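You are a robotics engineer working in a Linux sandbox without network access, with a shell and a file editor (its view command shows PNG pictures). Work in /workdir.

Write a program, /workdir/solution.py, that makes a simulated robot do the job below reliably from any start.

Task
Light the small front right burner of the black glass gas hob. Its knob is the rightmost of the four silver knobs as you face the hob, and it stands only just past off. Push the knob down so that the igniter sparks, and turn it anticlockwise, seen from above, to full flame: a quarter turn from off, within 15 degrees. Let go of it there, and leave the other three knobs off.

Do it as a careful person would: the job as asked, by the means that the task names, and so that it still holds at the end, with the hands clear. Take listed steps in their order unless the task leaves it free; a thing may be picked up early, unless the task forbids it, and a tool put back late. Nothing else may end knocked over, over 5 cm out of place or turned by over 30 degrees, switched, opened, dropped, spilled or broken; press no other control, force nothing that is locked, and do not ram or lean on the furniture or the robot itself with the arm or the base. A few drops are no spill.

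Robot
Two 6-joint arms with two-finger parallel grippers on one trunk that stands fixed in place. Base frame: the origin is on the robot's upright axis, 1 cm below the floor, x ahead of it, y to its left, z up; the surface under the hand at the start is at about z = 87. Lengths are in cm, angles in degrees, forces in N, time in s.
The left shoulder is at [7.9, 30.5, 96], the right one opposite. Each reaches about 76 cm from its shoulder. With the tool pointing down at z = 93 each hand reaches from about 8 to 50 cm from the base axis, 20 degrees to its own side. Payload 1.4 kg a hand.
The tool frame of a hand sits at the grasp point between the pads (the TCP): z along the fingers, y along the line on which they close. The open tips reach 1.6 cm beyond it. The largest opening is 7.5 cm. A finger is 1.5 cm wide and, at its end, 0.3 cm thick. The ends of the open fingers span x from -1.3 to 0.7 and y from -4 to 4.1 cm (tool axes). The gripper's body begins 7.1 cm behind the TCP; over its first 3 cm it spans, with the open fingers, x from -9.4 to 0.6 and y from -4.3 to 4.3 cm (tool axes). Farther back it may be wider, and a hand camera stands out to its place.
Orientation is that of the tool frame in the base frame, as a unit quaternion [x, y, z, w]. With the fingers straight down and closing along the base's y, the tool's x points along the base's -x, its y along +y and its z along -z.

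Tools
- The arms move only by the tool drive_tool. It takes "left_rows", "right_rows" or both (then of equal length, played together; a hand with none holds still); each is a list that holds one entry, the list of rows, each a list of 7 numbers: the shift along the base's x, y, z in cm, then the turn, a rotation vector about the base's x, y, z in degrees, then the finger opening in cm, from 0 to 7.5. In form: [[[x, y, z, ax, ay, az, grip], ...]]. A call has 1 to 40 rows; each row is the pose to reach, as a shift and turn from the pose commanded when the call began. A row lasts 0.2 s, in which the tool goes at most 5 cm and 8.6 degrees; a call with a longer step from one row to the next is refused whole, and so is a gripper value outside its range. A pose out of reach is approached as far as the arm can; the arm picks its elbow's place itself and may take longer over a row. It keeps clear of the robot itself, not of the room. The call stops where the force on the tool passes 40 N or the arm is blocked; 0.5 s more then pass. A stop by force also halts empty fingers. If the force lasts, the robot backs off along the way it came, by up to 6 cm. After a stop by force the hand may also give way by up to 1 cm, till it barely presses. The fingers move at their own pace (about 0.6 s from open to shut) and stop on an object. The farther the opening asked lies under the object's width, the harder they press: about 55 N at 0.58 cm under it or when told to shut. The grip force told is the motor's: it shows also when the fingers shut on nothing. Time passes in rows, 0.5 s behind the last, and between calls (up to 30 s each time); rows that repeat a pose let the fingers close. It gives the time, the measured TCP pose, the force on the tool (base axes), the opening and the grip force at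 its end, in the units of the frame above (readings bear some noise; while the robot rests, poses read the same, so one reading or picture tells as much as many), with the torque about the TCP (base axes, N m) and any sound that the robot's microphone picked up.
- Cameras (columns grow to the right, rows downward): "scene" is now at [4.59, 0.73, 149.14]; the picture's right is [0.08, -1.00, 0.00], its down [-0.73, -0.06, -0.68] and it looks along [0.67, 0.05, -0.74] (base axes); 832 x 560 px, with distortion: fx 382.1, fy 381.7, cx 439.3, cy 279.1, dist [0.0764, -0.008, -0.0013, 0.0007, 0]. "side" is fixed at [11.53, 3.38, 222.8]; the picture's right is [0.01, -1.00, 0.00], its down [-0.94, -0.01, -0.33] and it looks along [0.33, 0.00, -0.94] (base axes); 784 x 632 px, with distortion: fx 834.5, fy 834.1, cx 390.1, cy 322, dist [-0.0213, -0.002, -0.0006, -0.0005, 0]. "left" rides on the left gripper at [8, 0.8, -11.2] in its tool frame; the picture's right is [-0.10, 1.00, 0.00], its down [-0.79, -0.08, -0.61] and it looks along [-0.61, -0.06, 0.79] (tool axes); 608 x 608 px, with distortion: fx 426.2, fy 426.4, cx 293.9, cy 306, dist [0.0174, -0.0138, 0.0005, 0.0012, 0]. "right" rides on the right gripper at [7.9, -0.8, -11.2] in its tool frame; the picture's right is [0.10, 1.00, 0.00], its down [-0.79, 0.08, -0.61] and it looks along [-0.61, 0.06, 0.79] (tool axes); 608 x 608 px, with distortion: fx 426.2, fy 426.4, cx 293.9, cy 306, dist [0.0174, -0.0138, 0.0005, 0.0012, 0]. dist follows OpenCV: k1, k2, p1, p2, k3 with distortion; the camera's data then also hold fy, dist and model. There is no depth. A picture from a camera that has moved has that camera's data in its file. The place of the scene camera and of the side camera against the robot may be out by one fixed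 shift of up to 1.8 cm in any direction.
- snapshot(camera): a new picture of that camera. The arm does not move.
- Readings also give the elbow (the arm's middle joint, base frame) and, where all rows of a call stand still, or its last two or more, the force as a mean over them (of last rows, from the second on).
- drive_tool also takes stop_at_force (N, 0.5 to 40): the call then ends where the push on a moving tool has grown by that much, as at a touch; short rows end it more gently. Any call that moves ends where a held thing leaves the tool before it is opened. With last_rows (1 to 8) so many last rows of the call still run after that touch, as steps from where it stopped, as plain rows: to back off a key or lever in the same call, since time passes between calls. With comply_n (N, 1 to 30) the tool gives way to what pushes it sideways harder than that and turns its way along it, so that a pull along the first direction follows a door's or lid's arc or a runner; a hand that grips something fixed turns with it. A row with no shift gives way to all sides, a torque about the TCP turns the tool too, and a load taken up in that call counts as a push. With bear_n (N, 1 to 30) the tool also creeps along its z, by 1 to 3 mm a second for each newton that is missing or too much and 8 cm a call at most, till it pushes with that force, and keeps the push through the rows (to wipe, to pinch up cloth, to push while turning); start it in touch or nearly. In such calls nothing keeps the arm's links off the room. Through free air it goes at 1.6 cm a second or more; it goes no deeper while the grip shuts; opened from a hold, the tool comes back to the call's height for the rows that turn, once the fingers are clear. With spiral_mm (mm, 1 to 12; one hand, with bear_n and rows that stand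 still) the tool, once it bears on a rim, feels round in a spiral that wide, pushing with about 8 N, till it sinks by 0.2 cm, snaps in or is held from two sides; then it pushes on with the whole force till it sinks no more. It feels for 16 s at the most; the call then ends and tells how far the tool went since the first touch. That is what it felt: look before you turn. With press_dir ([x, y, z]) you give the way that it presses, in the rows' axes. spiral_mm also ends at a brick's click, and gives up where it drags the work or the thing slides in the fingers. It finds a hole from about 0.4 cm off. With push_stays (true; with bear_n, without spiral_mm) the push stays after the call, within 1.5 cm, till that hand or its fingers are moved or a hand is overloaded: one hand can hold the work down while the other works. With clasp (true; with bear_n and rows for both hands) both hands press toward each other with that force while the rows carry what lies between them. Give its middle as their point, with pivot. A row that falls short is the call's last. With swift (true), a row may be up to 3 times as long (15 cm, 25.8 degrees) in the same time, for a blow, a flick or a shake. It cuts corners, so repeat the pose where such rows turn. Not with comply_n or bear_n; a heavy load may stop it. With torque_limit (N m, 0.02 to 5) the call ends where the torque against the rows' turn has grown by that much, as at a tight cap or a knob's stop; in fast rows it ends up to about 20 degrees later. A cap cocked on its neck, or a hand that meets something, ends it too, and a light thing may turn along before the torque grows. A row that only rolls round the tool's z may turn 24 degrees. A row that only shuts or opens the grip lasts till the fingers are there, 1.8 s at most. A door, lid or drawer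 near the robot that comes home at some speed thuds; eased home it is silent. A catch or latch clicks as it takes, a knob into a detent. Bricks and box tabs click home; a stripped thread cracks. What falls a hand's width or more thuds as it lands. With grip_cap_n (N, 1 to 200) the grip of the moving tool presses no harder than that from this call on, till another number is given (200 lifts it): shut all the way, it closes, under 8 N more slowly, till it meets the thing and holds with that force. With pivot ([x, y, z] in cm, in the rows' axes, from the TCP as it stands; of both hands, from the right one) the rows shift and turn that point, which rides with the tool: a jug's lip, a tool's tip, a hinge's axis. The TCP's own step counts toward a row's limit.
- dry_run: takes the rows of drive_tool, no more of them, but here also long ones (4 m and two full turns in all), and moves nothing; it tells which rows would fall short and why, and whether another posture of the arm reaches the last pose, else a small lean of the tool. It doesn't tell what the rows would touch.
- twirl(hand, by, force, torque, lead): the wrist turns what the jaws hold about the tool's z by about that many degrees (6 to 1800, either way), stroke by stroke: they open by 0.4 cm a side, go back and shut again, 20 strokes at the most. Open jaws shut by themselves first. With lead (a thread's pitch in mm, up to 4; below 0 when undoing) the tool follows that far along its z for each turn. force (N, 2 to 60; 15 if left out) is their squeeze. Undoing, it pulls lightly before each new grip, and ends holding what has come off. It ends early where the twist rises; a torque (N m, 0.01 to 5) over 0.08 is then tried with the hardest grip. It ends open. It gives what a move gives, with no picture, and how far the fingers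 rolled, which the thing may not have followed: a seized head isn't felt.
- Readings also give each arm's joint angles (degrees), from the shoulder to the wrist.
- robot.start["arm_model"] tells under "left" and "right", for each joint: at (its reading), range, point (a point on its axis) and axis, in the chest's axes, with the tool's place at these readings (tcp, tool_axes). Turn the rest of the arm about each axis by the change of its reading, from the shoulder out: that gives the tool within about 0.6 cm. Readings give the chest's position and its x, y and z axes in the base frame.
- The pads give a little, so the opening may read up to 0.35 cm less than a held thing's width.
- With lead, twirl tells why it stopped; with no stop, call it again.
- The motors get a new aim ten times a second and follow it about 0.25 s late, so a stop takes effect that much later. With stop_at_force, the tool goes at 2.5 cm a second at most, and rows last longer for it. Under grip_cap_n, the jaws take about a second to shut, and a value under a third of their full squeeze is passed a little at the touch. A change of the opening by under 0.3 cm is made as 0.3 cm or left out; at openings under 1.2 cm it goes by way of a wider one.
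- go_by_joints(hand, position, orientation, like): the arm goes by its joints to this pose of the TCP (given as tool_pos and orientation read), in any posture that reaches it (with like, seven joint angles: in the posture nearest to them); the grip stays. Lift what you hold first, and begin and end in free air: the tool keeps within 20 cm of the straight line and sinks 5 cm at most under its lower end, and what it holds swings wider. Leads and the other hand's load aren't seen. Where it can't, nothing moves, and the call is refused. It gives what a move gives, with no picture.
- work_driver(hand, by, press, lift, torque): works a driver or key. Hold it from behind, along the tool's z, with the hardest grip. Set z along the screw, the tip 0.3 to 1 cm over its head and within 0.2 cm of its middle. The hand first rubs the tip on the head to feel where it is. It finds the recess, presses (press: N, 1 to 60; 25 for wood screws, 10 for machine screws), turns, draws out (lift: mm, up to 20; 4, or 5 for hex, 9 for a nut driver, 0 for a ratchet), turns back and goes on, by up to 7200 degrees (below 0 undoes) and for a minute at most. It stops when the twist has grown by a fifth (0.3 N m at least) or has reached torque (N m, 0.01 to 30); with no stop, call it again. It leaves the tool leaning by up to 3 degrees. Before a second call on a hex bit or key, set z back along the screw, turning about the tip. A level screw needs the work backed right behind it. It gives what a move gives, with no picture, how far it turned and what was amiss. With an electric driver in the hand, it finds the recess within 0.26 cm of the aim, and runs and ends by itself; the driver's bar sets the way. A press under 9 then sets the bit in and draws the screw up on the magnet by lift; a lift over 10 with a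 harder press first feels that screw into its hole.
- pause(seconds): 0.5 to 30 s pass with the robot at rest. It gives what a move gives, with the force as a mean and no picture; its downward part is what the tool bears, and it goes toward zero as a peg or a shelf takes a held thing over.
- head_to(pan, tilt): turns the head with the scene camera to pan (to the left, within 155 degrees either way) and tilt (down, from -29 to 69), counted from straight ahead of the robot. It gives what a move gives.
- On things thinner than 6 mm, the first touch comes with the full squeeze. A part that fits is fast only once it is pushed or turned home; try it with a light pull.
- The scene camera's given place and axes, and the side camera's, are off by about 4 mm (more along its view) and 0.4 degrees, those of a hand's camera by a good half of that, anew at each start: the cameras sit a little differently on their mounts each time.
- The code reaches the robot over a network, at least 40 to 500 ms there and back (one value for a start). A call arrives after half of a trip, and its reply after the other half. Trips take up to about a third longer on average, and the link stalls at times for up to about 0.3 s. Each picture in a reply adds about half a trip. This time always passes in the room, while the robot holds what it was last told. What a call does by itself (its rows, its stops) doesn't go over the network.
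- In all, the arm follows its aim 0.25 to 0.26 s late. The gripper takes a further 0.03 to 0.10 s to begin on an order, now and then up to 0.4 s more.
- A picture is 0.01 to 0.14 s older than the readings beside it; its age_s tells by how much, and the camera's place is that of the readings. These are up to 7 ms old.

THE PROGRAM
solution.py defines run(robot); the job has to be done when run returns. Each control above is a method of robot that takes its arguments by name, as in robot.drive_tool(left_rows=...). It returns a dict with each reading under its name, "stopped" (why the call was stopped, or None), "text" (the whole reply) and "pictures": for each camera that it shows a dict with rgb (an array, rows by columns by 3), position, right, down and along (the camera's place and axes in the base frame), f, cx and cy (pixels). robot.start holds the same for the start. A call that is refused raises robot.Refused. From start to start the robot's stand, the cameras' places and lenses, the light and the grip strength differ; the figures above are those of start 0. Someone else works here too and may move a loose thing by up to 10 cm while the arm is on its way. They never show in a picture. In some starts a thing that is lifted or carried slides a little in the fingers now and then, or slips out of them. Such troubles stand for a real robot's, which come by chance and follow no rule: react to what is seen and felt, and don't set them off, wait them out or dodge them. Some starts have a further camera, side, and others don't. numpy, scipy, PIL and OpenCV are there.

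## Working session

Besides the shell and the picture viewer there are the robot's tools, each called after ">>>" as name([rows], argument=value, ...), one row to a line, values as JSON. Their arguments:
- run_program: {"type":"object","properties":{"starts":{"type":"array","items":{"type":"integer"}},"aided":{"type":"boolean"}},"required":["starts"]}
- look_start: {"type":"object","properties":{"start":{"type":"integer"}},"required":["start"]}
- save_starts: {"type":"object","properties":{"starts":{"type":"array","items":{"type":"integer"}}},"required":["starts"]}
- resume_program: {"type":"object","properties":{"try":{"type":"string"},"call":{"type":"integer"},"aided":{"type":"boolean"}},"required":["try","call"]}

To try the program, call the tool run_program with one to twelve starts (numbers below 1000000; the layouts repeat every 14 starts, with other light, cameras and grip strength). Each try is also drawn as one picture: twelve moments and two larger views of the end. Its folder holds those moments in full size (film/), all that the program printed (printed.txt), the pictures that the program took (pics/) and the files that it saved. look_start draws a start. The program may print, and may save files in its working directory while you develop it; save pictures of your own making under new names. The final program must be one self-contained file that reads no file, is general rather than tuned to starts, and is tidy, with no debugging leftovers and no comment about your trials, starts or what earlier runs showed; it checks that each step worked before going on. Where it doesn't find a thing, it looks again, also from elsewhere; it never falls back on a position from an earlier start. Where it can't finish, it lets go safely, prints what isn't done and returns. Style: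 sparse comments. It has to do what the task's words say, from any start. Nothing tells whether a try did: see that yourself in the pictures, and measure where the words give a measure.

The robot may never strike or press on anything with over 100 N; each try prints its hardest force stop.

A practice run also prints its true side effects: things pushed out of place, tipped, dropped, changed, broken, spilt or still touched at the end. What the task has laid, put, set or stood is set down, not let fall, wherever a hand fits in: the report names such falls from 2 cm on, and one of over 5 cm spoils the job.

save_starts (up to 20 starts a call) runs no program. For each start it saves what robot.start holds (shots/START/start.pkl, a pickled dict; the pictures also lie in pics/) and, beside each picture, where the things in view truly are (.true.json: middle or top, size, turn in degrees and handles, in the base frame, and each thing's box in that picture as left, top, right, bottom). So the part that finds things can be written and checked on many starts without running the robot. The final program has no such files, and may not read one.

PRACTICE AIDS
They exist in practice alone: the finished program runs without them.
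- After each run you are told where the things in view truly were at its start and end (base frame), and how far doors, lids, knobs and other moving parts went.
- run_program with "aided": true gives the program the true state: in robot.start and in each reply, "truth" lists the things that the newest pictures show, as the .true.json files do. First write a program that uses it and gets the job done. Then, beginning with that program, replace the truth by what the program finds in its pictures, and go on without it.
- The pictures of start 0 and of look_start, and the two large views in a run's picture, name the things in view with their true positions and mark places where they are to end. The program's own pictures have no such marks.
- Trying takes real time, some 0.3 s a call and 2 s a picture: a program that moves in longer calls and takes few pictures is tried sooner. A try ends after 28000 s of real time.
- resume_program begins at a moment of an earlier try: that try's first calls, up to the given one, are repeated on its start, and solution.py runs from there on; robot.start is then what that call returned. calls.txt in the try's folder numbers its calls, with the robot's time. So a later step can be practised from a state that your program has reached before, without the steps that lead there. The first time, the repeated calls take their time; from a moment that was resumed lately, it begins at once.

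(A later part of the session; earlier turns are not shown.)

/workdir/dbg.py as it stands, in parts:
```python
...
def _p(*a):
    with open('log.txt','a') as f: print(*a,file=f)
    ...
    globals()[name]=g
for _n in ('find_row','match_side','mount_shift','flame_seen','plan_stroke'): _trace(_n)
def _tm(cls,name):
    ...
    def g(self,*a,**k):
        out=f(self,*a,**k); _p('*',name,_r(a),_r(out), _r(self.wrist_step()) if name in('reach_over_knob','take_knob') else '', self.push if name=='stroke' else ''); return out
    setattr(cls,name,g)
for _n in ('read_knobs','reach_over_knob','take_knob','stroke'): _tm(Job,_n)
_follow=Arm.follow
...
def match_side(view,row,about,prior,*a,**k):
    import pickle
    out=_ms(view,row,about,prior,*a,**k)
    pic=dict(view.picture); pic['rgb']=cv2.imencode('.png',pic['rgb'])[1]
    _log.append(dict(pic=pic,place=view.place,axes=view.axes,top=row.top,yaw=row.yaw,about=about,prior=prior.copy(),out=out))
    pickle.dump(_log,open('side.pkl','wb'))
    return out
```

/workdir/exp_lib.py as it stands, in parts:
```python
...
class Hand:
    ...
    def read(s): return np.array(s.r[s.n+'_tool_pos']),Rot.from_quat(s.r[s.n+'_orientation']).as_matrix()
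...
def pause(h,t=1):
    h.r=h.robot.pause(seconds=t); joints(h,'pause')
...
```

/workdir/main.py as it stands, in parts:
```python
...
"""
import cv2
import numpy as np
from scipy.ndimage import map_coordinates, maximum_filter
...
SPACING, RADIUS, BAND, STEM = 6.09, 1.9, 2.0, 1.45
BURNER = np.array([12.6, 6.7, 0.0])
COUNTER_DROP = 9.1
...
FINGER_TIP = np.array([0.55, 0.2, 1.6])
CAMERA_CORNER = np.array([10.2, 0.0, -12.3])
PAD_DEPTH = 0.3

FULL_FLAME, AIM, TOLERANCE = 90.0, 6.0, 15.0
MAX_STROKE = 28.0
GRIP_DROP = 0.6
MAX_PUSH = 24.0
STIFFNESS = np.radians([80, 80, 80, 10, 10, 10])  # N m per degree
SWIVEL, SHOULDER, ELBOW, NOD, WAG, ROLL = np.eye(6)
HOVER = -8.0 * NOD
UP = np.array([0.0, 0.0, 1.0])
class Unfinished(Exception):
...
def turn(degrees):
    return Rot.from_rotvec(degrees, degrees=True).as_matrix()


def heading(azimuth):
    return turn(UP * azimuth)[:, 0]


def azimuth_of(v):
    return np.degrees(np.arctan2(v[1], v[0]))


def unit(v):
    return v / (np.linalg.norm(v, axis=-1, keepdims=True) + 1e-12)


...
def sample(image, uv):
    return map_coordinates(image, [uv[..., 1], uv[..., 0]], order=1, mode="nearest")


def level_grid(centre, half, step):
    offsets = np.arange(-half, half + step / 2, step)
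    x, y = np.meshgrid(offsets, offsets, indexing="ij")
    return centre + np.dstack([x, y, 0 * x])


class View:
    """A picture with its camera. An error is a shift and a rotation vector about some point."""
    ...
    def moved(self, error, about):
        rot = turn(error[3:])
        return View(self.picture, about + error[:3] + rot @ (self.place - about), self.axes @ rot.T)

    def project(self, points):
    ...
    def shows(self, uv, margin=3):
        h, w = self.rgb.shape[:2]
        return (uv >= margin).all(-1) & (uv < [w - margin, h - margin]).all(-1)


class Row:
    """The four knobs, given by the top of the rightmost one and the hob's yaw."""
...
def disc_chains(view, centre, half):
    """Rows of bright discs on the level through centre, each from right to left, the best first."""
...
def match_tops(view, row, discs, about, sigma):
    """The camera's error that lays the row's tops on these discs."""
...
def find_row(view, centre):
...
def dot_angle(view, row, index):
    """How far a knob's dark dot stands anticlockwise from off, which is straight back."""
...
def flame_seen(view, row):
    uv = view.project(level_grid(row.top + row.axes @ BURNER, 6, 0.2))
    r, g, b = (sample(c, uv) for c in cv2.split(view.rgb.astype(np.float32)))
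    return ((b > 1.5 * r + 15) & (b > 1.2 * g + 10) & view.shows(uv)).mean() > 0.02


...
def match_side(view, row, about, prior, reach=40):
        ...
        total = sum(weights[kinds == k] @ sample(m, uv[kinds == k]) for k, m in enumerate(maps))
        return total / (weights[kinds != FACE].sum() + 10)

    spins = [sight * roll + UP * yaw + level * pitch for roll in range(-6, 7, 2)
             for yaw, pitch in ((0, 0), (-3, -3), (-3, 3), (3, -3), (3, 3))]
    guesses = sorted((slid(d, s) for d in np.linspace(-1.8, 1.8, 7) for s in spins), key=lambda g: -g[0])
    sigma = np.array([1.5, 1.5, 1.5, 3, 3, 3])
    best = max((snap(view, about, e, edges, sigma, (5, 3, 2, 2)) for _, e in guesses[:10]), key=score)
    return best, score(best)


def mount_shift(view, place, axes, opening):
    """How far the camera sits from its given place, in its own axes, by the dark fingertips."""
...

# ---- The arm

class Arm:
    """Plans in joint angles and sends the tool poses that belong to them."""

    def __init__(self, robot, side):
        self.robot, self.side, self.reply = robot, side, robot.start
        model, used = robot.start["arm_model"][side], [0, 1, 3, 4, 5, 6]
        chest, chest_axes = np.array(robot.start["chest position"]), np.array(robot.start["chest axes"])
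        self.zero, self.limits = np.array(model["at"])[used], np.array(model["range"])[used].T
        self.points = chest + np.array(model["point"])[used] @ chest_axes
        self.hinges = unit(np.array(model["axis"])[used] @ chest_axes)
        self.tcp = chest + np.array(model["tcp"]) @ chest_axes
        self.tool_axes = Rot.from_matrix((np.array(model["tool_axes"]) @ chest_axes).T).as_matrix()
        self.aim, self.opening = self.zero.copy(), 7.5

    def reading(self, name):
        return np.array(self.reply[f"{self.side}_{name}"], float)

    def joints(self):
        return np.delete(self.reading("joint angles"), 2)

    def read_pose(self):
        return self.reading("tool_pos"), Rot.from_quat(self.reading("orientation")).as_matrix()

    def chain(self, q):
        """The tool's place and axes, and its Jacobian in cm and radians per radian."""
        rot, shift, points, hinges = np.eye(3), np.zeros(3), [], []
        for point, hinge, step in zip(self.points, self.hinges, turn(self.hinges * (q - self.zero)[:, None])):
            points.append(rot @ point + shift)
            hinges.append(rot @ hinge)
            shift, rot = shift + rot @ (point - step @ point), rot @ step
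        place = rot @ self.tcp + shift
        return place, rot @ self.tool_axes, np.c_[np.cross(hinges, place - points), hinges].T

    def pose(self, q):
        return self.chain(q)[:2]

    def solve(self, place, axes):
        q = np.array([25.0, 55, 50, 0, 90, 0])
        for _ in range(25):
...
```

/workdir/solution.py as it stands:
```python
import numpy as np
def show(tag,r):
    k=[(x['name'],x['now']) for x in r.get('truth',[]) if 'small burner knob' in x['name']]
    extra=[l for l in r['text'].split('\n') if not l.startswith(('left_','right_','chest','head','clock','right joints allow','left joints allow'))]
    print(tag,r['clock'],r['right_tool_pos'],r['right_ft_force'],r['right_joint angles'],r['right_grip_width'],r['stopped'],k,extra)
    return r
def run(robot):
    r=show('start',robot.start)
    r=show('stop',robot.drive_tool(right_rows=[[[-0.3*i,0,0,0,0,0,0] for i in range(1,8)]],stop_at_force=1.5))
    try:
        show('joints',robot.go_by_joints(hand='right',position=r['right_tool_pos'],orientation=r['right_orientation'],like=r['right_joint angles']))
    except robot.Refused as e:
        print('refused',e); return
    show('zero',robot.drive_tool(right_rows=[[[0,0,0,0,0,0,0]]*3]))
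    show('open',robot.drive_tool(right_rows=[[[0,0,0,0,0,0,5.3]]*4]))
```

```bash
cd /workdir && cp main.py main_v1.py && python3 - <<'E'
s=open('main.py').read()
head=s[:s.index('# ---- The arm')]
head=head.replace('''CAMERA_CORNER = np.array([10.2, 0.0, -12.3])
PAD_DEPTH = 0.3

FULL_FLAME, AIM, TOLERANCE = 90.0, 6.0, 15.0
MAX_STROKE = 28.0
GRIP_DROP = 0.6
MAX_PUSH = 24.0
''','''CAMERA_CORNER = np.array([10.2, 0.0, -12.3])

FULL_FLAME, TOLERANCE = 90.0, 9.0
STROKES = (28.0, 21.0, 16.5)
PITCHES = np.arange(24, 11, -0.5)
GRIP_DROP = 0.55
MAX_PUSH = 26.0
''')
head=head.replace('"""\nimport cv2','"""\nfrom contextlib import suppress\n\nimport cv2')
tail='''# ---- The arm

class Arm:
    """Plans in joint angles and sends the tool poses that belong to them."""

    def __init__(self, robot, side):
        self.robot, self.side, self.reply = robot, side, robot.start
        model, used = robot.start["arm_model"][side], [0, 1, 3, 4, 5, 6]
        chest, chest_axes = np.array(robot.start["chest position"]), np.array(robot.start["chest axes"])
        self.zero, self.limits = np.array(model["at"])[used], np.array(model["range"])[used].T
        self.points = chest + np.array(model["point"])[used] @ chest_axes
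        self.hinges = unit(np.array(model["axis"])[used] @ chest_axes)
        self.tcp = chest + np.array(model["tcp"]) @ chest_axes
        self.tool_axes = Rot.from_matrix((np.array(model["tool_axes"]) @ chest_axes).T).as_matrix()
        self.shoulder = self.points[0]
        lifted = self.solve(self.tcp + UP * np.clip(chest[2] + 2 - self.tcp[2], 0, 10), self.tool_axes, self.zero)
        self.home = self.zero if lifted is None else lifted
        self.aim, self.opening = self.zero.copy(), 7.5
        self.mount, self.failures = None, 0

    def reading(self, name):
        return np.array(self.reply[f"{self.side}_{name}"], float)

    def joints(self):
        return np.delete(self.reading("joint angles"), 2)

    def read_pose(self):
        return self.reading("tool_pos"), Rot.from_quat(self.reading("orientation")).as_matrix()

    def chain(self, q):
        """The tool's place and axes, and its Jacobian in cm and radians per radian."""
        rot, shift, points, hinges = np.eye(3), np.zeros(3), [], []
        for point, hinge, step in zip(self.points, self.hinges, turn(self.hinges * (q - self.zero)[:, None])):
            points.append(rot @ point + shift)
            hinges.append(rot @ hinge)
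            shift, rot = shift + rot @ (point - step @ point), rot @ step
        place = rot @ self.tcp + shift
        return place, rot @ self.tool_axes, np.c_[np.cross(hinges, place - points), hinges].T

    def pose(self, q):
        return self.chain(q)[:2]

    def solve(self, place, axes, guess=(25, 55, 50, 0, 90, 0)):
        q = np.array(guess, float)
        for _ in range(25):
            at, rot, jacobian = self.chain(q)
            miss = np.r_[place - at, Rot.from_matrix(axes @ rot.T).as_rotvec()]
            if np.abs(miss).max() < 1e-3:
                return q
            step = np.degrees(np.linalg.lstsq(jacobian, miss, rcond=None)[0])
            q = np.clip(q + step / max(1, np.abs(step).max() / 20), *self.limits)
        return None

    def pressing(self, q, force):
        """The aim at which the soft joints stay at q while the tool pushes down with this force."""
        place, _, jacobian = self.chain(q)
        slant = 0.5 * heading(azimuth_of(place - self.shoulder)) - UP  # spares the soft wrist
        return q + force * slant @ jacobian[:3] / 100 / STIFFNESS

    def follow(self, path):
        for begin in range(0, len(path), 40):
            part = np.clip(path[begin:begin + 40], self.limits[0] + 1, self.limits[1] - 1)
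            origin, axes = self.pose(self.aim)
            rows = [np.r_[place - origin, Rot.from_matrix(rot @ axes.T).as_rotvec(degrees=True), self.opening].tolist()
                    for place, rot in map(self.pose, part)]
            self.reply = self.robot.drive_tool(**{f"{self.side}_rows": [rows]})
            self.aim = part[-1]
            if self.reply["stopped"] or f"{self.side} hand out of reach" in self.reply["text"]:
                self.relax()
                raise Unfinished(f"the arm fell short ({self.reply['stopped'] or 'out of reach'})")

    def relax(self):
        """Bring the aim back to where the arm is."""
        self.aim = self.joints()
        with suppress(self.robot.Refused):
            self.robot.go_by_joints(hand=self.side, position=self.reading("tool_pos").tolist(),
                                    orientation=self.reading("orientation").tolist(),
                                    like=self.reading("joint angles").tolist())

    def move(self, *targets, pace=3.0, hold=1):
        """Go through these joint angles by about pace cm a row, and rest for hold rows."""
        path, last = [], self.aim
        for q in targets:
            if q is None:
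                raise Unfinished("a pose on the way is out of reach")
            speeds = np.array([self.chain(last + (q - last) * t)[2] @ np.radians(q - last) for t in (0, 0.5, 1)])
            shift, spin = np.linalg.norm(speeds.reshape(3, 2, 3), axis=2).max(0)
            count = int(max(shift / pace, np.degrees(spin) / 7.5)) + 1
            path += [last + (q - last) * (i + 1) / count for i in range(count)]
            last = q
        self.follow(path + [last] * hold)

    def grip(self, opening):
        self.opening = opening
        self.follow([self.aim] * 4)

    def clicked(self):
        return "click" in str(self.reply.get("heard", ""))


def grip_joints(arm, row, error, azimuth, pitch, offset=0.0):
    """The joint readings at which the pads truly lie at the knob's sides."""
    axes = Rot.from_euler("ZY", [azimuth, 90 + pitch], degrees=True).as_matrix()
    depth = np.interp(pitch, (12, 16), (0.55, 0.3))  # nearer the tips where the reach is scarce
    place = row.top - GRIP_DROP * UP - depth * axes[:, 2] + offset
    return arm.solve(place - error[:3], turn(-error[3:]) @ axes)


def stroke_ends(arm, row, sweep):
    """The hand's first and last azimuth, clear of the next knob and of the hob's corner."""
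    lowest = azimuth_of(row.top - arm.shoulder) - abs(sweep) / 2
    lowest = np.clip(lowest, row.yaw - 12, row.yaw + 42 - abs(sweep))
    return lowest - min(sweep, 0), lowest + max(sweep, 0)


def stroke_pitch(arm, row, error, sweep):
    """The steepest pitch within reach, which keeps the camera off the counter; 0 if there is none."""
    for pitch in PITCHES:
        postures = [grip_joints(arm, row, error, azimuth, pitch) for azimuth in stroke_ends(arm, row, sweep)]
        if all(q is not None and q @ ELBOW > max(2 * pitch - 11, 14) for q in postures):
            return pitch
    return 0.0


# ---- The job

class Job:
    def __init__(self, robot):
        self.robot = robot
        self.arms = [Arm(robot, "right"), Arm(robot, "left")]
        self.arm = self.row = None
        self.error = np.zeros(6)  # the hand's true pose against its reading
        self.at_knob = False
        self.extra_push = 6.0

    def snapshot(self, camera):
        return View(self.robot.snapshot(camera=camera)["pictures"][camera])

    def find_hob(self):
        centre = np.array(self.robot.start["chest position"]) + [65, 0, -1]
        for pan, tilt in ((5, 40), (-10, 35), (20, 45), (0, 52), (5, 28)):
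            self.robot.head_to(pan=pan, tilt=tilt)
            self.robot.pause(seconds=0.5)
            self.row = find_row(self.snapshot("scene"), centre)
            if self.row is None and "side" in self.robot.start["pictures"]:
                self.row = find_row(self.snapshot("side"), centre)
            if self.row is not None:
                return
        raise Unfinished("the four knobs were not found")

    def choose_arm(self):
        """The right arm stays farther from the other knobs, so it is taken wherever it reaches well."""
        def merit(arm):
            pitch = stroke_pitch(arm, self.row, np.zeros(6), STROKES[1])
            return min(pitch, 18) - 7 * arm.failures if pitch else -np.linalg.norm(self.row.top - arm.shoulder)

        self.arm = max(self.arms, key=merit)
        self.arm.move(self.rest())

    def rest(self):
        shoulder = self.arm.shoulder
        azimuth = 0.6 * azimuth_of(self.row.top - shoulder)
        place = np.r_[(shoulder + 48 * heading(azimuth))[:2], self.row.top[2] + 12]
        return self.arm.solve(place, Rot.from_euler("ZY", [azimuth, 125], degrees=True).as_matrix())

    def top_posture(self, height, pixel):
        """The hand rolled so that its camera looks down along the knobs, between the fingers."""
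        arm, row = self.arm, self.row
        first = View(self.robot.start["pictures"][arm.side])

        def misfit(q):
            place, axes = arm.pose(q)
            rot = axes @ arm.tool_axes.T
            view = View(first.picture, place + rot @ (first.place - arm.tcp), first.axes @ rot.T)
            uv = view.project(row.tops) - [first.picture["cx"], first.picture["cy"]]
            return np.r_[(uv[0] - pixel) / [60, 15], uv[2, 0] / 60, (place[2] - row.top[2] - height) / 0.3,
                         np.hypot(*(view.place - row.top)[:2]) / 6, (q @ WAG - 90) / 40]

        guess = [25, 60, 30, 40, 90, 100 if arm.side == "left" else -100]
        return least_squares(misfit, guess, bounds=([-20, 0, 26, -80, 45, -105], [60, 90, 120, 80, 135, 105])).x

    def read_knobs(self):
        """The angles of the knobs in view, the rightmost first, and the hand's error there."""
        arm, row = self.arm, self.row
        arm.opening = 7.5
        for height, pixel in ((8, (0, -170)), (11, (40, -140)), (8, (-40, -200))):
            q = self.top_posture(height, pixel)
            rolled = self.rest() + ROLL * (q @ ROLL)
            arm.move(rolled, q, hold=3)
            view, tcp = self.snapshot(arm.side), arm.read_pose()[0]
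            arm.move(rolled, self.rest())
            chains = disc_chains(view, row.tops[1], 20)
            if chains and np.linalg.norm(chains[0][0] - row.top) < 0.7 * SPACING:
                error = match_tops(view, row, chains[0], tcp, np.array([2, 2, 2, 3, 3, 3.0]))
                angles = [dot_angle(view.moved(error, tcp), row, i) for i in range(len(chains[0]))]
                if angles[0] is not None:
                    return angles, error
        raise Unfinished("the knob's mark could not be read")

    def sight_knob(self):
        """Measure the hand's error with its own camera."""
        arm = self.arm
        arm.reply = self.robot.pause(seconds=0.5)
        view = self.snapshot(arm.side)
        place, axes = arm.read_pose()
        if arm.mount is None:
            arm.mount = mount_shift(view, place, axes, arm.reading("grip_width"))
        if arm.mount is not None:
            view = View(view.picture, view.place + arm.mount @ view.axes, view.axes)
        error, score = match_side(view, self.row, place, self.error)
        if score > 0.35:
            self.error = error
        return score > 0.35

    def wrist_step(self):
        """The wrist's move onto the knob, then the knob's depth on the pads and the camera's clearance."""
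        arm, goal = self.arm, self.row.top - GRIP_DROP * UP
        q = arm.joints()
        shift = arm.read_pose()[0] + self.error[:3] - arm.pose(q)[0]

        def tool_point(x, point):
            place, axes = arm.pose(q + x[0] * NOD + x[1] * WAG)
            return place + shift + turn(self.error[3:]) @ axes @ point

        x = least_squares(lambda x: tool_point(x, [0, 0, x[2]]) - goal, np.zeros(3)).x
        return x[0] * NOD + x[1] * WAG, x[2], tool_point(x, CAMERA_CORNER)[2] - self.row.top[2] + COUNTER_DROP

    def hover_joints(self, sweep, back, up):
        arm, row = self.arm, self.row
        pitch = stroke_pitch(arm, row, self.error, sweep)
        offset = up * UP - back * heading(azimuth_of(row.top - arm.shoulder))
        q = grip_joints(arm, row, self.error, stroke_ends(arm, row, sweep)[0], pitch or PITCHES[-1], offset)
        if q is None or not (pitch or back):
            raise Unfinished("the knob is out of reach")
        return q + HOVER

    def reach_over_knob(self, sweep, standoff):
        """The heavy joints stick, but trail evenly while the arm keeps stretching."""
        arm = self.arm
        arm.opening = 5.6 if arm.side == "right" else 5.2
        arm.move(self.hover_joints(sweep, *standoff))
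        if not self.sight_knob():
            return False
        self.at_knob = True
        arm.move(self.hover_joints(sweep, 1.5, 0), pace=1.5)
        if not self.sight_knob():
            return False
        trail = (arm.aim - arm.joints()) * (SHOULDER + ELBOW)
        arm.move(self.hover_joints(sweep, 0, 0) + trail, pace=1.0)
        if not self.sight_knob():
            return False
        _, depth, clearance = self.wrist_step()
        return -0.7 < depth < 0.9 and clearance > 0.9

    def take_knob(self):
        """Only the light wrist joints move: first sideways, then down round the knob."""
        arm = self.arm
        for _ in range(3):
            wag = self.wrist_step()[0] @ WAG
            if abs(wag) > 0.5:
                arm.move(arm.aim + wag * WAG, pace=0.5)
        for share in (0.75, 0.6, 0.5, 0.4, 0.4, 0.4):
            step = self.wrist_step()[0]
            if np.abs(step).max() > 0.7:
                arm.move(arm.aim + share * step, pace=0.6)
        step, depth, clearance = self.wrist_step()
        if np.abs(step).max() > 1.2 or depth > 0.9 or clearance < 0.8:
            return False
        arm.grip(0.0)
        return abs(arm.reading("grip_width") - 2 * RADIUS) < 0.5

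    def push_down(self, q):
        """Press ever harder till the igniter clicks. Gives the force that holds the knob down."""
        for force in np.arange(4, MAX_PUSH + 1, 2):
            self.arm.move(self.arm.pressing(q, force), pace=1.0)
            if self.arm.clicked():
                return min(1.2 * force + self.extra_push, MAX_PUSH)
        return None

    def push_and_turn(self, sweep):
        """One stroke with the knob held down. Gives the angle swung, or None without a spark."""
        arm = self.arm
        path = [arm.joints()]
        place, axes = arm.pose(path[0])
        pivot = place + axes[:, 2] * self.wrist_step()[1]
        force = self.push_down(path[0])
        if force is None:
            arm.move(path[0], pace=1.5)
            return None
        arm.move(arm.pressing(path[0], force), pace=1.2, hold=2)
        for rot in turn(np.outer(np.linspace(0, sweep, 11)[1:], UP)):
            q = arm.solve(pivot + rot @ (place - pivot), rot @ axes)
            if q is None:
                break
            path.append(q)
        arm.move(*[arm.pressing(q, force) for q in path], hold=5)
        arm.move(path[-1], pace=1.5)
        return azimuth_of(arm.read_pose()[1][:, 1]) - azimuth_of(axes[:, 1])

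    def let_go(self):
        arm = self.arm
        if not self.at_knob:
            return
        if arm.reading("grip_width") < 5:
            arm.grip(5.3)
        raised = arm.aim + HOVER - 2.5 * SHOULDER
        arm.move(raised, pace=1.2)
        place, axes = arm.pose(raised)
        arm.move(arm.solve(place - 9 * heading(azimuth_of(place - arm.shoulder)), axes), pace=2.0, hold=0)
        self.at_knob = False

    def stroke(self, sweep):
        for standoff in ((7, 2), (6, 1), (8, 3.5), (5, 2), (7, 1)):
            gripped = self.reach_over_knob(sweep, standoff) and self.take_knob()
            swung = self.push_and_turn(sweep) if gripped else None
            self.let_go()
            if swung is not None:
                return swung
        raise Unfinished("the igniter did not click" if gripped else "the knob could not be gripped")

    def turn_knob(self, remaining):
        for _ in range(8):
            easy = [s for s in STROKES if stroke_pitch(self.arm, self.row, self.error, s) >= 14]
            count = int(abs(remaining) / max(easy, default=STROKES[-1])) + 1
            remaining -= self.stroke(remaining / count + np.sign(remaining))
            if abs(remaining) < 4:
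                break
        self.arm.move(self.rest())

    def burner_lit(self):
        return any(flame_seen(self.snapshot(camera), self.row) for camera in ("scene", self.arm.side))

    def light(self):
        """Gives the knobs' angles once the flame is seen and its knob stands at full."""
        for arm in self.arms:
            arm.move(arm.home)
        self.find_hob()
        self.choose_arm()
        angles, error = self.read_knobs()
        self.error = np.r_[0.7 * error[:3], 0, 0, 0]
        for _ in range(3):
            self.turn_knob(FULL_FLAME - angles[0])
            angles, _ = self.read_knobs()
            lit = self.burner_lit()
            if lit and abs(angles[0] - FULL_FLAME) < TOLERANCE:
                return angles
            if not lit:
                self.extra_push += 4
        if not lit:
            self.turn_knob(-angles[0])
            raise Unfinished("no flame came, so the knob was turned back towards off")
        raise Unfinished(f"the burner is lit, but its knob stands at {angles[0]:.0f} degrees")

    def withdraw(self):
        for _ in range(3):
            with suppress(Unfinished, self.robot.Refused):
                if self.arm is not None:
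                    self.let_go()
                    self.arm.move(self.rest(), self.arm.home)
                    self.arm = None
        return self.arm is None


def run(robot):
    job = Job(robot)
    for _ in range(4):
        try:
            angles = job.light()
        except (Unfinished, robot.Refused) as reason:
            trouble = reason
            if job.withdraw():
                continue
            break
        print(f"The burner is lit and its knob stands at {angles[0]:.0f} degrees.")
        if any(angle is not None and abs(angle) > TOLERANCE for angle in angles[1:]):
            print("Not done: another knob does not stand at off.")
        return
    print(f"Not done: the burner is not known to be at full flame; {trouble}.")
'''
open('main.py','w').write(head+tail)
d=open('dbg.py').read()
d=d.replace("'plan_stroke'","'stroke_pitch'").replace(", self.push if name=='stroke' else ''","").replace("('read_knobs','reach_over_knob','take_knob','stroke')","('read_knobs','reach_over_knob','take_knob','stroke','push_down','withdraw')")
d+='''
_ui=Unfinished.__init__
def _ui2(self,*a):
    _p('!! Unfinished',a); _ui(self,*a)
Unfinished.__init__=_ui2
'''
open('dbg.py','w').write(d)
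E
cat > t_flame.py <<'E'
import sys,glob,json,cv2,numpy as np,re
from main import *
def load(f):
    p=json.load(open(f[:-4]+'.json')); p['rgb']=cv2.imread(f)[...,::-1].copy(); return View(p)
def frac(view,row):
    uv = view.project(level_grid(row.top + row.axes @ BURNER, 6, 0.2))
    r, g, b = (sample(c, uv) for c in cv2.split(view.rgb.astype(np.float32)))
    return ((b > 1.5 * r + 15) & (b > 1.2 * g + 10) & view.shows(uv)).mean()
if __name__=='__main__':
  for d in sys.argv[1:]:
    L=[l for l in open(d+'/log.txt') if 'find_row [' in l][0]
    top,yaw=eval(L.split('find_row')[1]); row=Row(top,yaw)
    print(d,' '.join(f"{f.split('/')[-1][:6]}:{frac(load(f),row):.2f}" for f in sorted(glob.glob(d+'/pics/*.png'))))
    for f in sorted(glob.glob(d+'/pics/*t.png'))[2:]:
        v=load(f)
        if v.axes[2][2]<-0.45 and abs(v.axes[0][2])>.3:
            c=disc_chains(v,row.tops[1],20)
            print('   top',f[-13:],len(c[0]) if c else None,(c[0][0]-row.top).round(1) if c else '')
E
python3 t_flame.py runs/007*
```

```text
runs/007_start1 000_le:0.00 000_ri:0.00 000_sc:0.00 000_si:0.00 003_sc:0.00 007_le:0.00 012_le:0.00 016_le:0.00 020_le:0.00 044_le:0.00 048_le:0.00 052_le:0.00 069_le:0.00 073_le:0.00 076_le:0.00 092_le:0.07 095_sc:0.39
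   top /007_left.png 4 [3.7 0.9 0. ]
   top /092_left.png 4 [3.7 0.9 0. ]
runs/007_start2 000_le:0.00 000_ri:0.00 000_sc:0.00 000_si:0.00 003_sc:0.00 007_ri:0.00 012_ri:0.00 016_ri:0.00 019_ri:0.00 042_ri:0.31 046_ri:0.24 049_ri:0.28 064_ri:0.47 068_ri:0.31 071_ri:0.33 089_ri:0.22 091_sc:0.41
   top 007_right.png 4 [-0.5 -0.9  0. ]
   top 089_right.png 4 [-0.5 -0.9  0. ]
runs/007_start3 000_le:0.00 000_ri:0.00 000_sc:0.00 000_si:0.00 003_sc:0.00 007_ri:0.00 012_ri:0.00 016_ri:0.00 020_ri:0.00 032_ri:0.00 036_ri:0.00 040_ri:0.00 059_ri:0.00 063_ri:0.00 067_ri:0.00 084_ri:0.00 088_ri:0.00 091_ri:0.00 109_ri:0.11 111_sc:0.39
   top 007_right.png 3 [2.3 2.4 0. ]
   top 109_right.png 3 [2.3 2.4 0. ]
runs/007_start4 000_le:0.00 000_ri:0.00 000_sc:0.00 000_si:0.00 003_sc:0.00 007_ri:0.00 012_ri:0.00 016_ri:0.00 020_ri:0.00 039_ri:0.00 043_ri:0.01 046_ri:0.03 062_ri:0.00 066_ri:0.01 070_ri:0.02 086_ri:0.13 088_sc:0.36
   top 007_right.png 3 [0.9 0.1 0. ]
   top 086_right.png 4 [ 0.9 -0.1  0. ]
runs/007_start5 000_le:0.00 000_ri:0.00 000_sc:0.00 000_si:0.00 003_sc:0.00 007_ri:0.00
   top 007_right.png 3 [1.9 2.7 0. ]
runs/007_start7 000_le:0.00 000_ri:0.00 000_sc:0.00 000_si:0.00 003_sc:0.00 007_ri:0.00 012_ri:0.00 016_ri:0.00 019_ri:0.00 042_ri:0.20 046_ri:0.26 049_ri:0.28 067_ri:0.21 071_ri:0.26 074_ri:0.29 091_ri:0.18 094_sc:0.43
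   top 007_right.png 4 [ 0.2 -0.5  0. ]
   top 091_right.png 4 [ 0.2 -0.5  0. ]
```

```bash
cd /workdir && python3 - <<'E'
import cv2,numpy as np
fs=['007_start1/pics/007_left','007_start1/pics/044_left','007_start1/pics/052_left','007_start3/pics/007_right','007_start3/pics/059_right','007_start4/pics/039_right']
ims=[cv2.imread(f'runs/{f}.png') for f in fs]
m=np.vstack([np.hstack(ims[:3]),np.hstack(ims[3:])]); cv2.imwrite('m.png',cv2.resize(m,None,fx=.75,fy=.75,interpolation=cv2.INTER_AREA))
E
```

```text
(no output)
```

View /workdir/m.png

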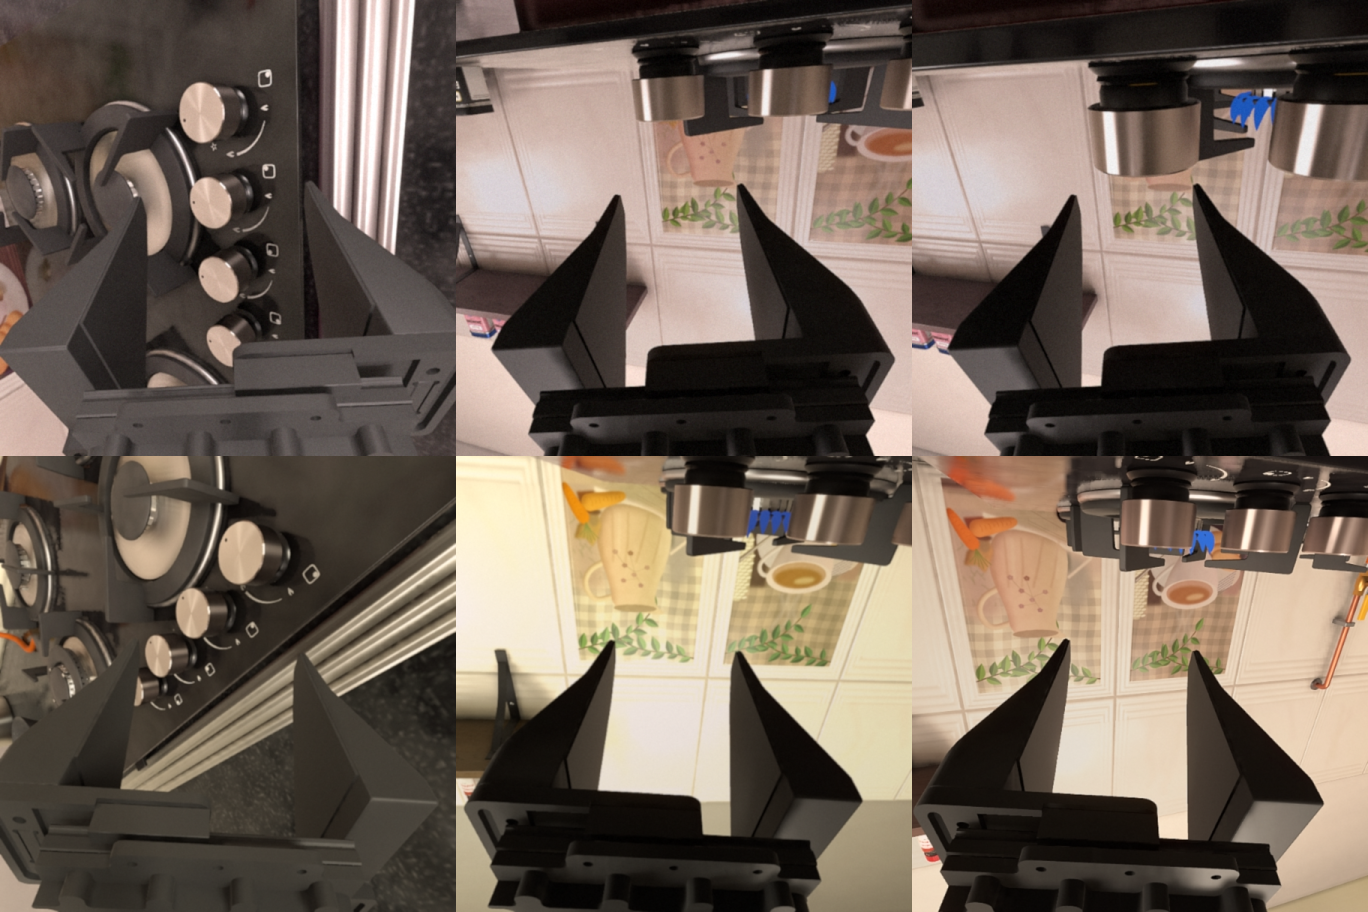

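```bash
cd /workdir && python3 - <<'E'
s=open('main.py').read()
def rep(a,b):
    global s
    assert s.count(a)==1,a
    s=s.replace(a,b)
rep('''            if chains and np.linalg.norm(chains[0][0] - row.top) < 0.7 * SPACING:
                error = match_tops(view, row, chains[0], tcp, np.array([2, 2, 2, 3, 3, 3.0]))
                angles = [dot_angle(view.moved(error, tcp), row, i) for i in range(len(chains[0]))]
                if angles[0] is not None:
                    return angles, error
''','''            for discs in chains[:1]:
                error = match_tops(view, row, discs, tcp, np.array([2, 2, 2, 3, 3, 3.0]))
                angles = [dot_angle(view.moved(error, tcp), row, i) for i in range(len(discs))]
                slack = SPACING * (0.8 if len(discs) == 4 else 0.5)
                if angles[0] is not None and abs(error[1]) < slack and np.abs(error[:3]).max() < 5:
                    return angles, error
''')
rep('''            chains = disc_chains(view, row.tops[1], 20)
            for discs in chains[:1]:
''','''            for discs in disc_chains(view, row.tops[1], 20)[:1]:
''')
rep('''    def hover_joints(self, sweep, back, up):''','''    def hover_joints(self, sweep, back, up=0.0, dip=0.0):''')
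rep("pitch or PITCHES[-1], offset)","max(pitch, PITCHES[-1]) + dip, offset)")
rep("self.hover_joints(sweep, 1.5, 0)","self.hover_joints(sweep, 1.5)")
rep("self.hover_joints(sweep, 0, 0)","self.hover_joints(sweep, 0)")
rep("((7, 2), (6, 1), (8, 3.5), (5, 2), (7, 1))","((7, 1.2, 5), (6, 1.5, 3), (8, 0.8, 8), (7, 2.5, 0), (7, 1.2, 5))")
rep('''        return any(flame_seen(self.snapshot(camera), self.row) for camera in ("scene", self.arm.side))
''','''        if flame_seen(self.snapshot("scene"), self.row):
            return True
        return flame_seen(self.snapshot(self.arm.side).moved(self.error, self.arm.read_pose()[0]), self.row)
''')
rep('''                    self.arm = None
        return''','''                    self.arm.failures += 1
                    self.arm = None
        return''')
rep('''    return best, score(best)
''','''    one_along = best + np.r_[SPACING * row.axes[:, 1], 0, 0, 0]  # fits as well if a knob lies farther right
    return best, score(best), score(one_along)
''')
open('main.py','w').write(s)
E
cat > t_guard.py <<'E'
import sys,pickle,cv2,numpy as np
from main import *
from multiprocessing import Pool
def f(a):
    d,i,e=a
    pic=dict(e['pic']); pic['rgb']=cv2.imdecode(pic['rgb'],1)
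    v=View(pic,e['place'],e['axes']); row=Row(e['top'],e['yaw'])
    a=match_side(v,row,e['about'],e['prior'])
    b=match_side(v,row,e['about'],e['out'][0]-np.r_[SPACING*row.axes[:,1],0,0,0])
    return d,i,np.round(a[1:],2),'wrong prior:',np.round(b[1:],2),(b[0]-a[0])[:3].round(1)
jobs=[(d,i,e) for d in sys.argv[1:] for i,e in enumerate(pickle.load(open(d+'/side.pkl','rb'))[:3])]
with Pool(4) as p:
    for r in p.map(f,jobs): print(*r)
E
time python3 t_guard.py runs/006_start0 runs/007_start{1,2,3,4,7}
```

```text
runs/006_start0 0 [0.62 0.34] wrong prior: [0.58 0.62] [ 0.  -6.  -0.1]
runs/006_start0 1 [0.57 0.38] wrong prior: [0.6  0.55] [ 0.2 -6.1 -0. ]
runs/006_start0 2 [0.47 0.33] wrong prior: [0.53 0.46] [ 0.2 -6.1 -0. ]
runs/007_start1 0 [0.6  0.36] wrong prior: [0.56 0.61] [ 0.6 -6.1  0. ]
runs/007_start1 1 [0.54 0.32] wrong prior: [0.47 0.53] [ 0.4 -6.1  0. ]
runs/007_start1 2 [0.56 0.29] wrong prior: [0.53 0.4 ] [ 0.3 -6.1 -0. ]
runs/007_start2 0 [0.6 0.3] wrong prior: [0.55 0.55] [ 0.3 -5.6  0.1]
runs/007_start2 1 [0.61 0.32] wrong prior: [0.6  0.59] [ 0.7 -6.   0. ]
runs/007_start2 2 [0.58 0.36] wrong prior: [0.59 0.56] [ 0.7 -6.  -0. ]
runs/007_start3 0 [0.57 0.33] wrong prior: [0.53 0.56] [ 0.4 -5.6 -0. ]
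runs/007_start3 1 [0.58 0.33] wrong prior: [0.54 0.58] [ 0.7 -6.1 -0. ]
runs/007_start3 2 [0.55 0.35] wrong prior: [0.52 0.49] [ 0.8 -6.  -0. ]
runs/007_start4 0 [0.65 0.35] wrong prior: [0.61 0.64] [ 0.2 -6.  -0. ]
runs/007_start4 1 [0.58 0.38] wrong prior: [0.59 0.57] [ 0.2 -6.1 -0. ]
runs/007_start4 2 [0.53 0.36] wrong prior: [0.53 0.52] [-0.  -6.2 -0. ]
runs/007_start7 0 [0.55 0.3 ] wrong prior: [0.52 0.52] [ 0.1 -6.1 -0. ]
runs/007_start7 1 [0.64 0.36] wrong prior: [0.63 0.64] [-0.2 -6.1 -0. ]
runs/007_start7 2 [0.61 0.44] wrong prior: [0.63 0.61] [-0.2 -6.1 -0. ]
real	0m16.193s
user	0m28.362s
sys	0m0.706s
```

```bash
cd /workdir && python3 - <<'E'
s=open('main.py').read()
def rep(a,b):
    global s
    assert s.count(a)==1,a
    s=s.replace(a,b)
rep("return best, score(best), score(one_along)","return best, score(best) if score(one_along) < 0.85 * score(best) else 0.0")
rep('''        if score > 0.35:
            self.error = error
        return score > 0.35
''','''        if score > GOOD_FIT:
            self.error = error
        return score > GOOD_FIT
''')
rep("GRIP_DROP = 0.55\n","GRIP_DROP = 0.55\nGOOD_FIT = 0.38\n")
open('main.py','w').write(s)
E
cat > summ.py <<'E'
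import sys,re
for d in sys.argv[1:]:
    L=open(d+'/log.txt').read().split('\n')
    sc=[eval(l.split('match_side')[1])[1] for l in L if 'match_side' in l]
    arm=[l.split()[0] for l in L if l.startswith('       ')][-1]
    ro=[l for l in L if '* reach_over' in l]; tk=[l for l in L if '* take_knob' in l]
    g=lambda l: re.findall(r'[-\d.]+',l)[-2:]
    print(d[5:],arm,'score %.2f-%.2f'%(min(sc),max(sc)) if sc else '','mount',[l.split('mount_shift')[1] for l in L if 'mount_shift' in l][:3],
      '\n   read',[re.findall(r'\[\[(.*?)\]',l)[0] for l in L if '* read_knobs' in l],
      '\n   reach',' '.join(('T' if 'True' in l else 'FALSE')+'/'.join(g(l)) for l in ro),' take',' '.join(('T' if 'True' in l else 'FALSE')+re.findall(r'[-\d.]+',l)[-5]+'/'+'/'.join(g(l)) for l in tk),
      '\n   push',[l.split()[-1] for l in L if '* push_down' in l],'swung',[l.split()[-1] for l in L if '* stroke ' in l],[l for l in L if '!!' in l])
E
cat main.py dbg.py > solution.py; python3 -c "import solution"
```

```text
(no output)
```

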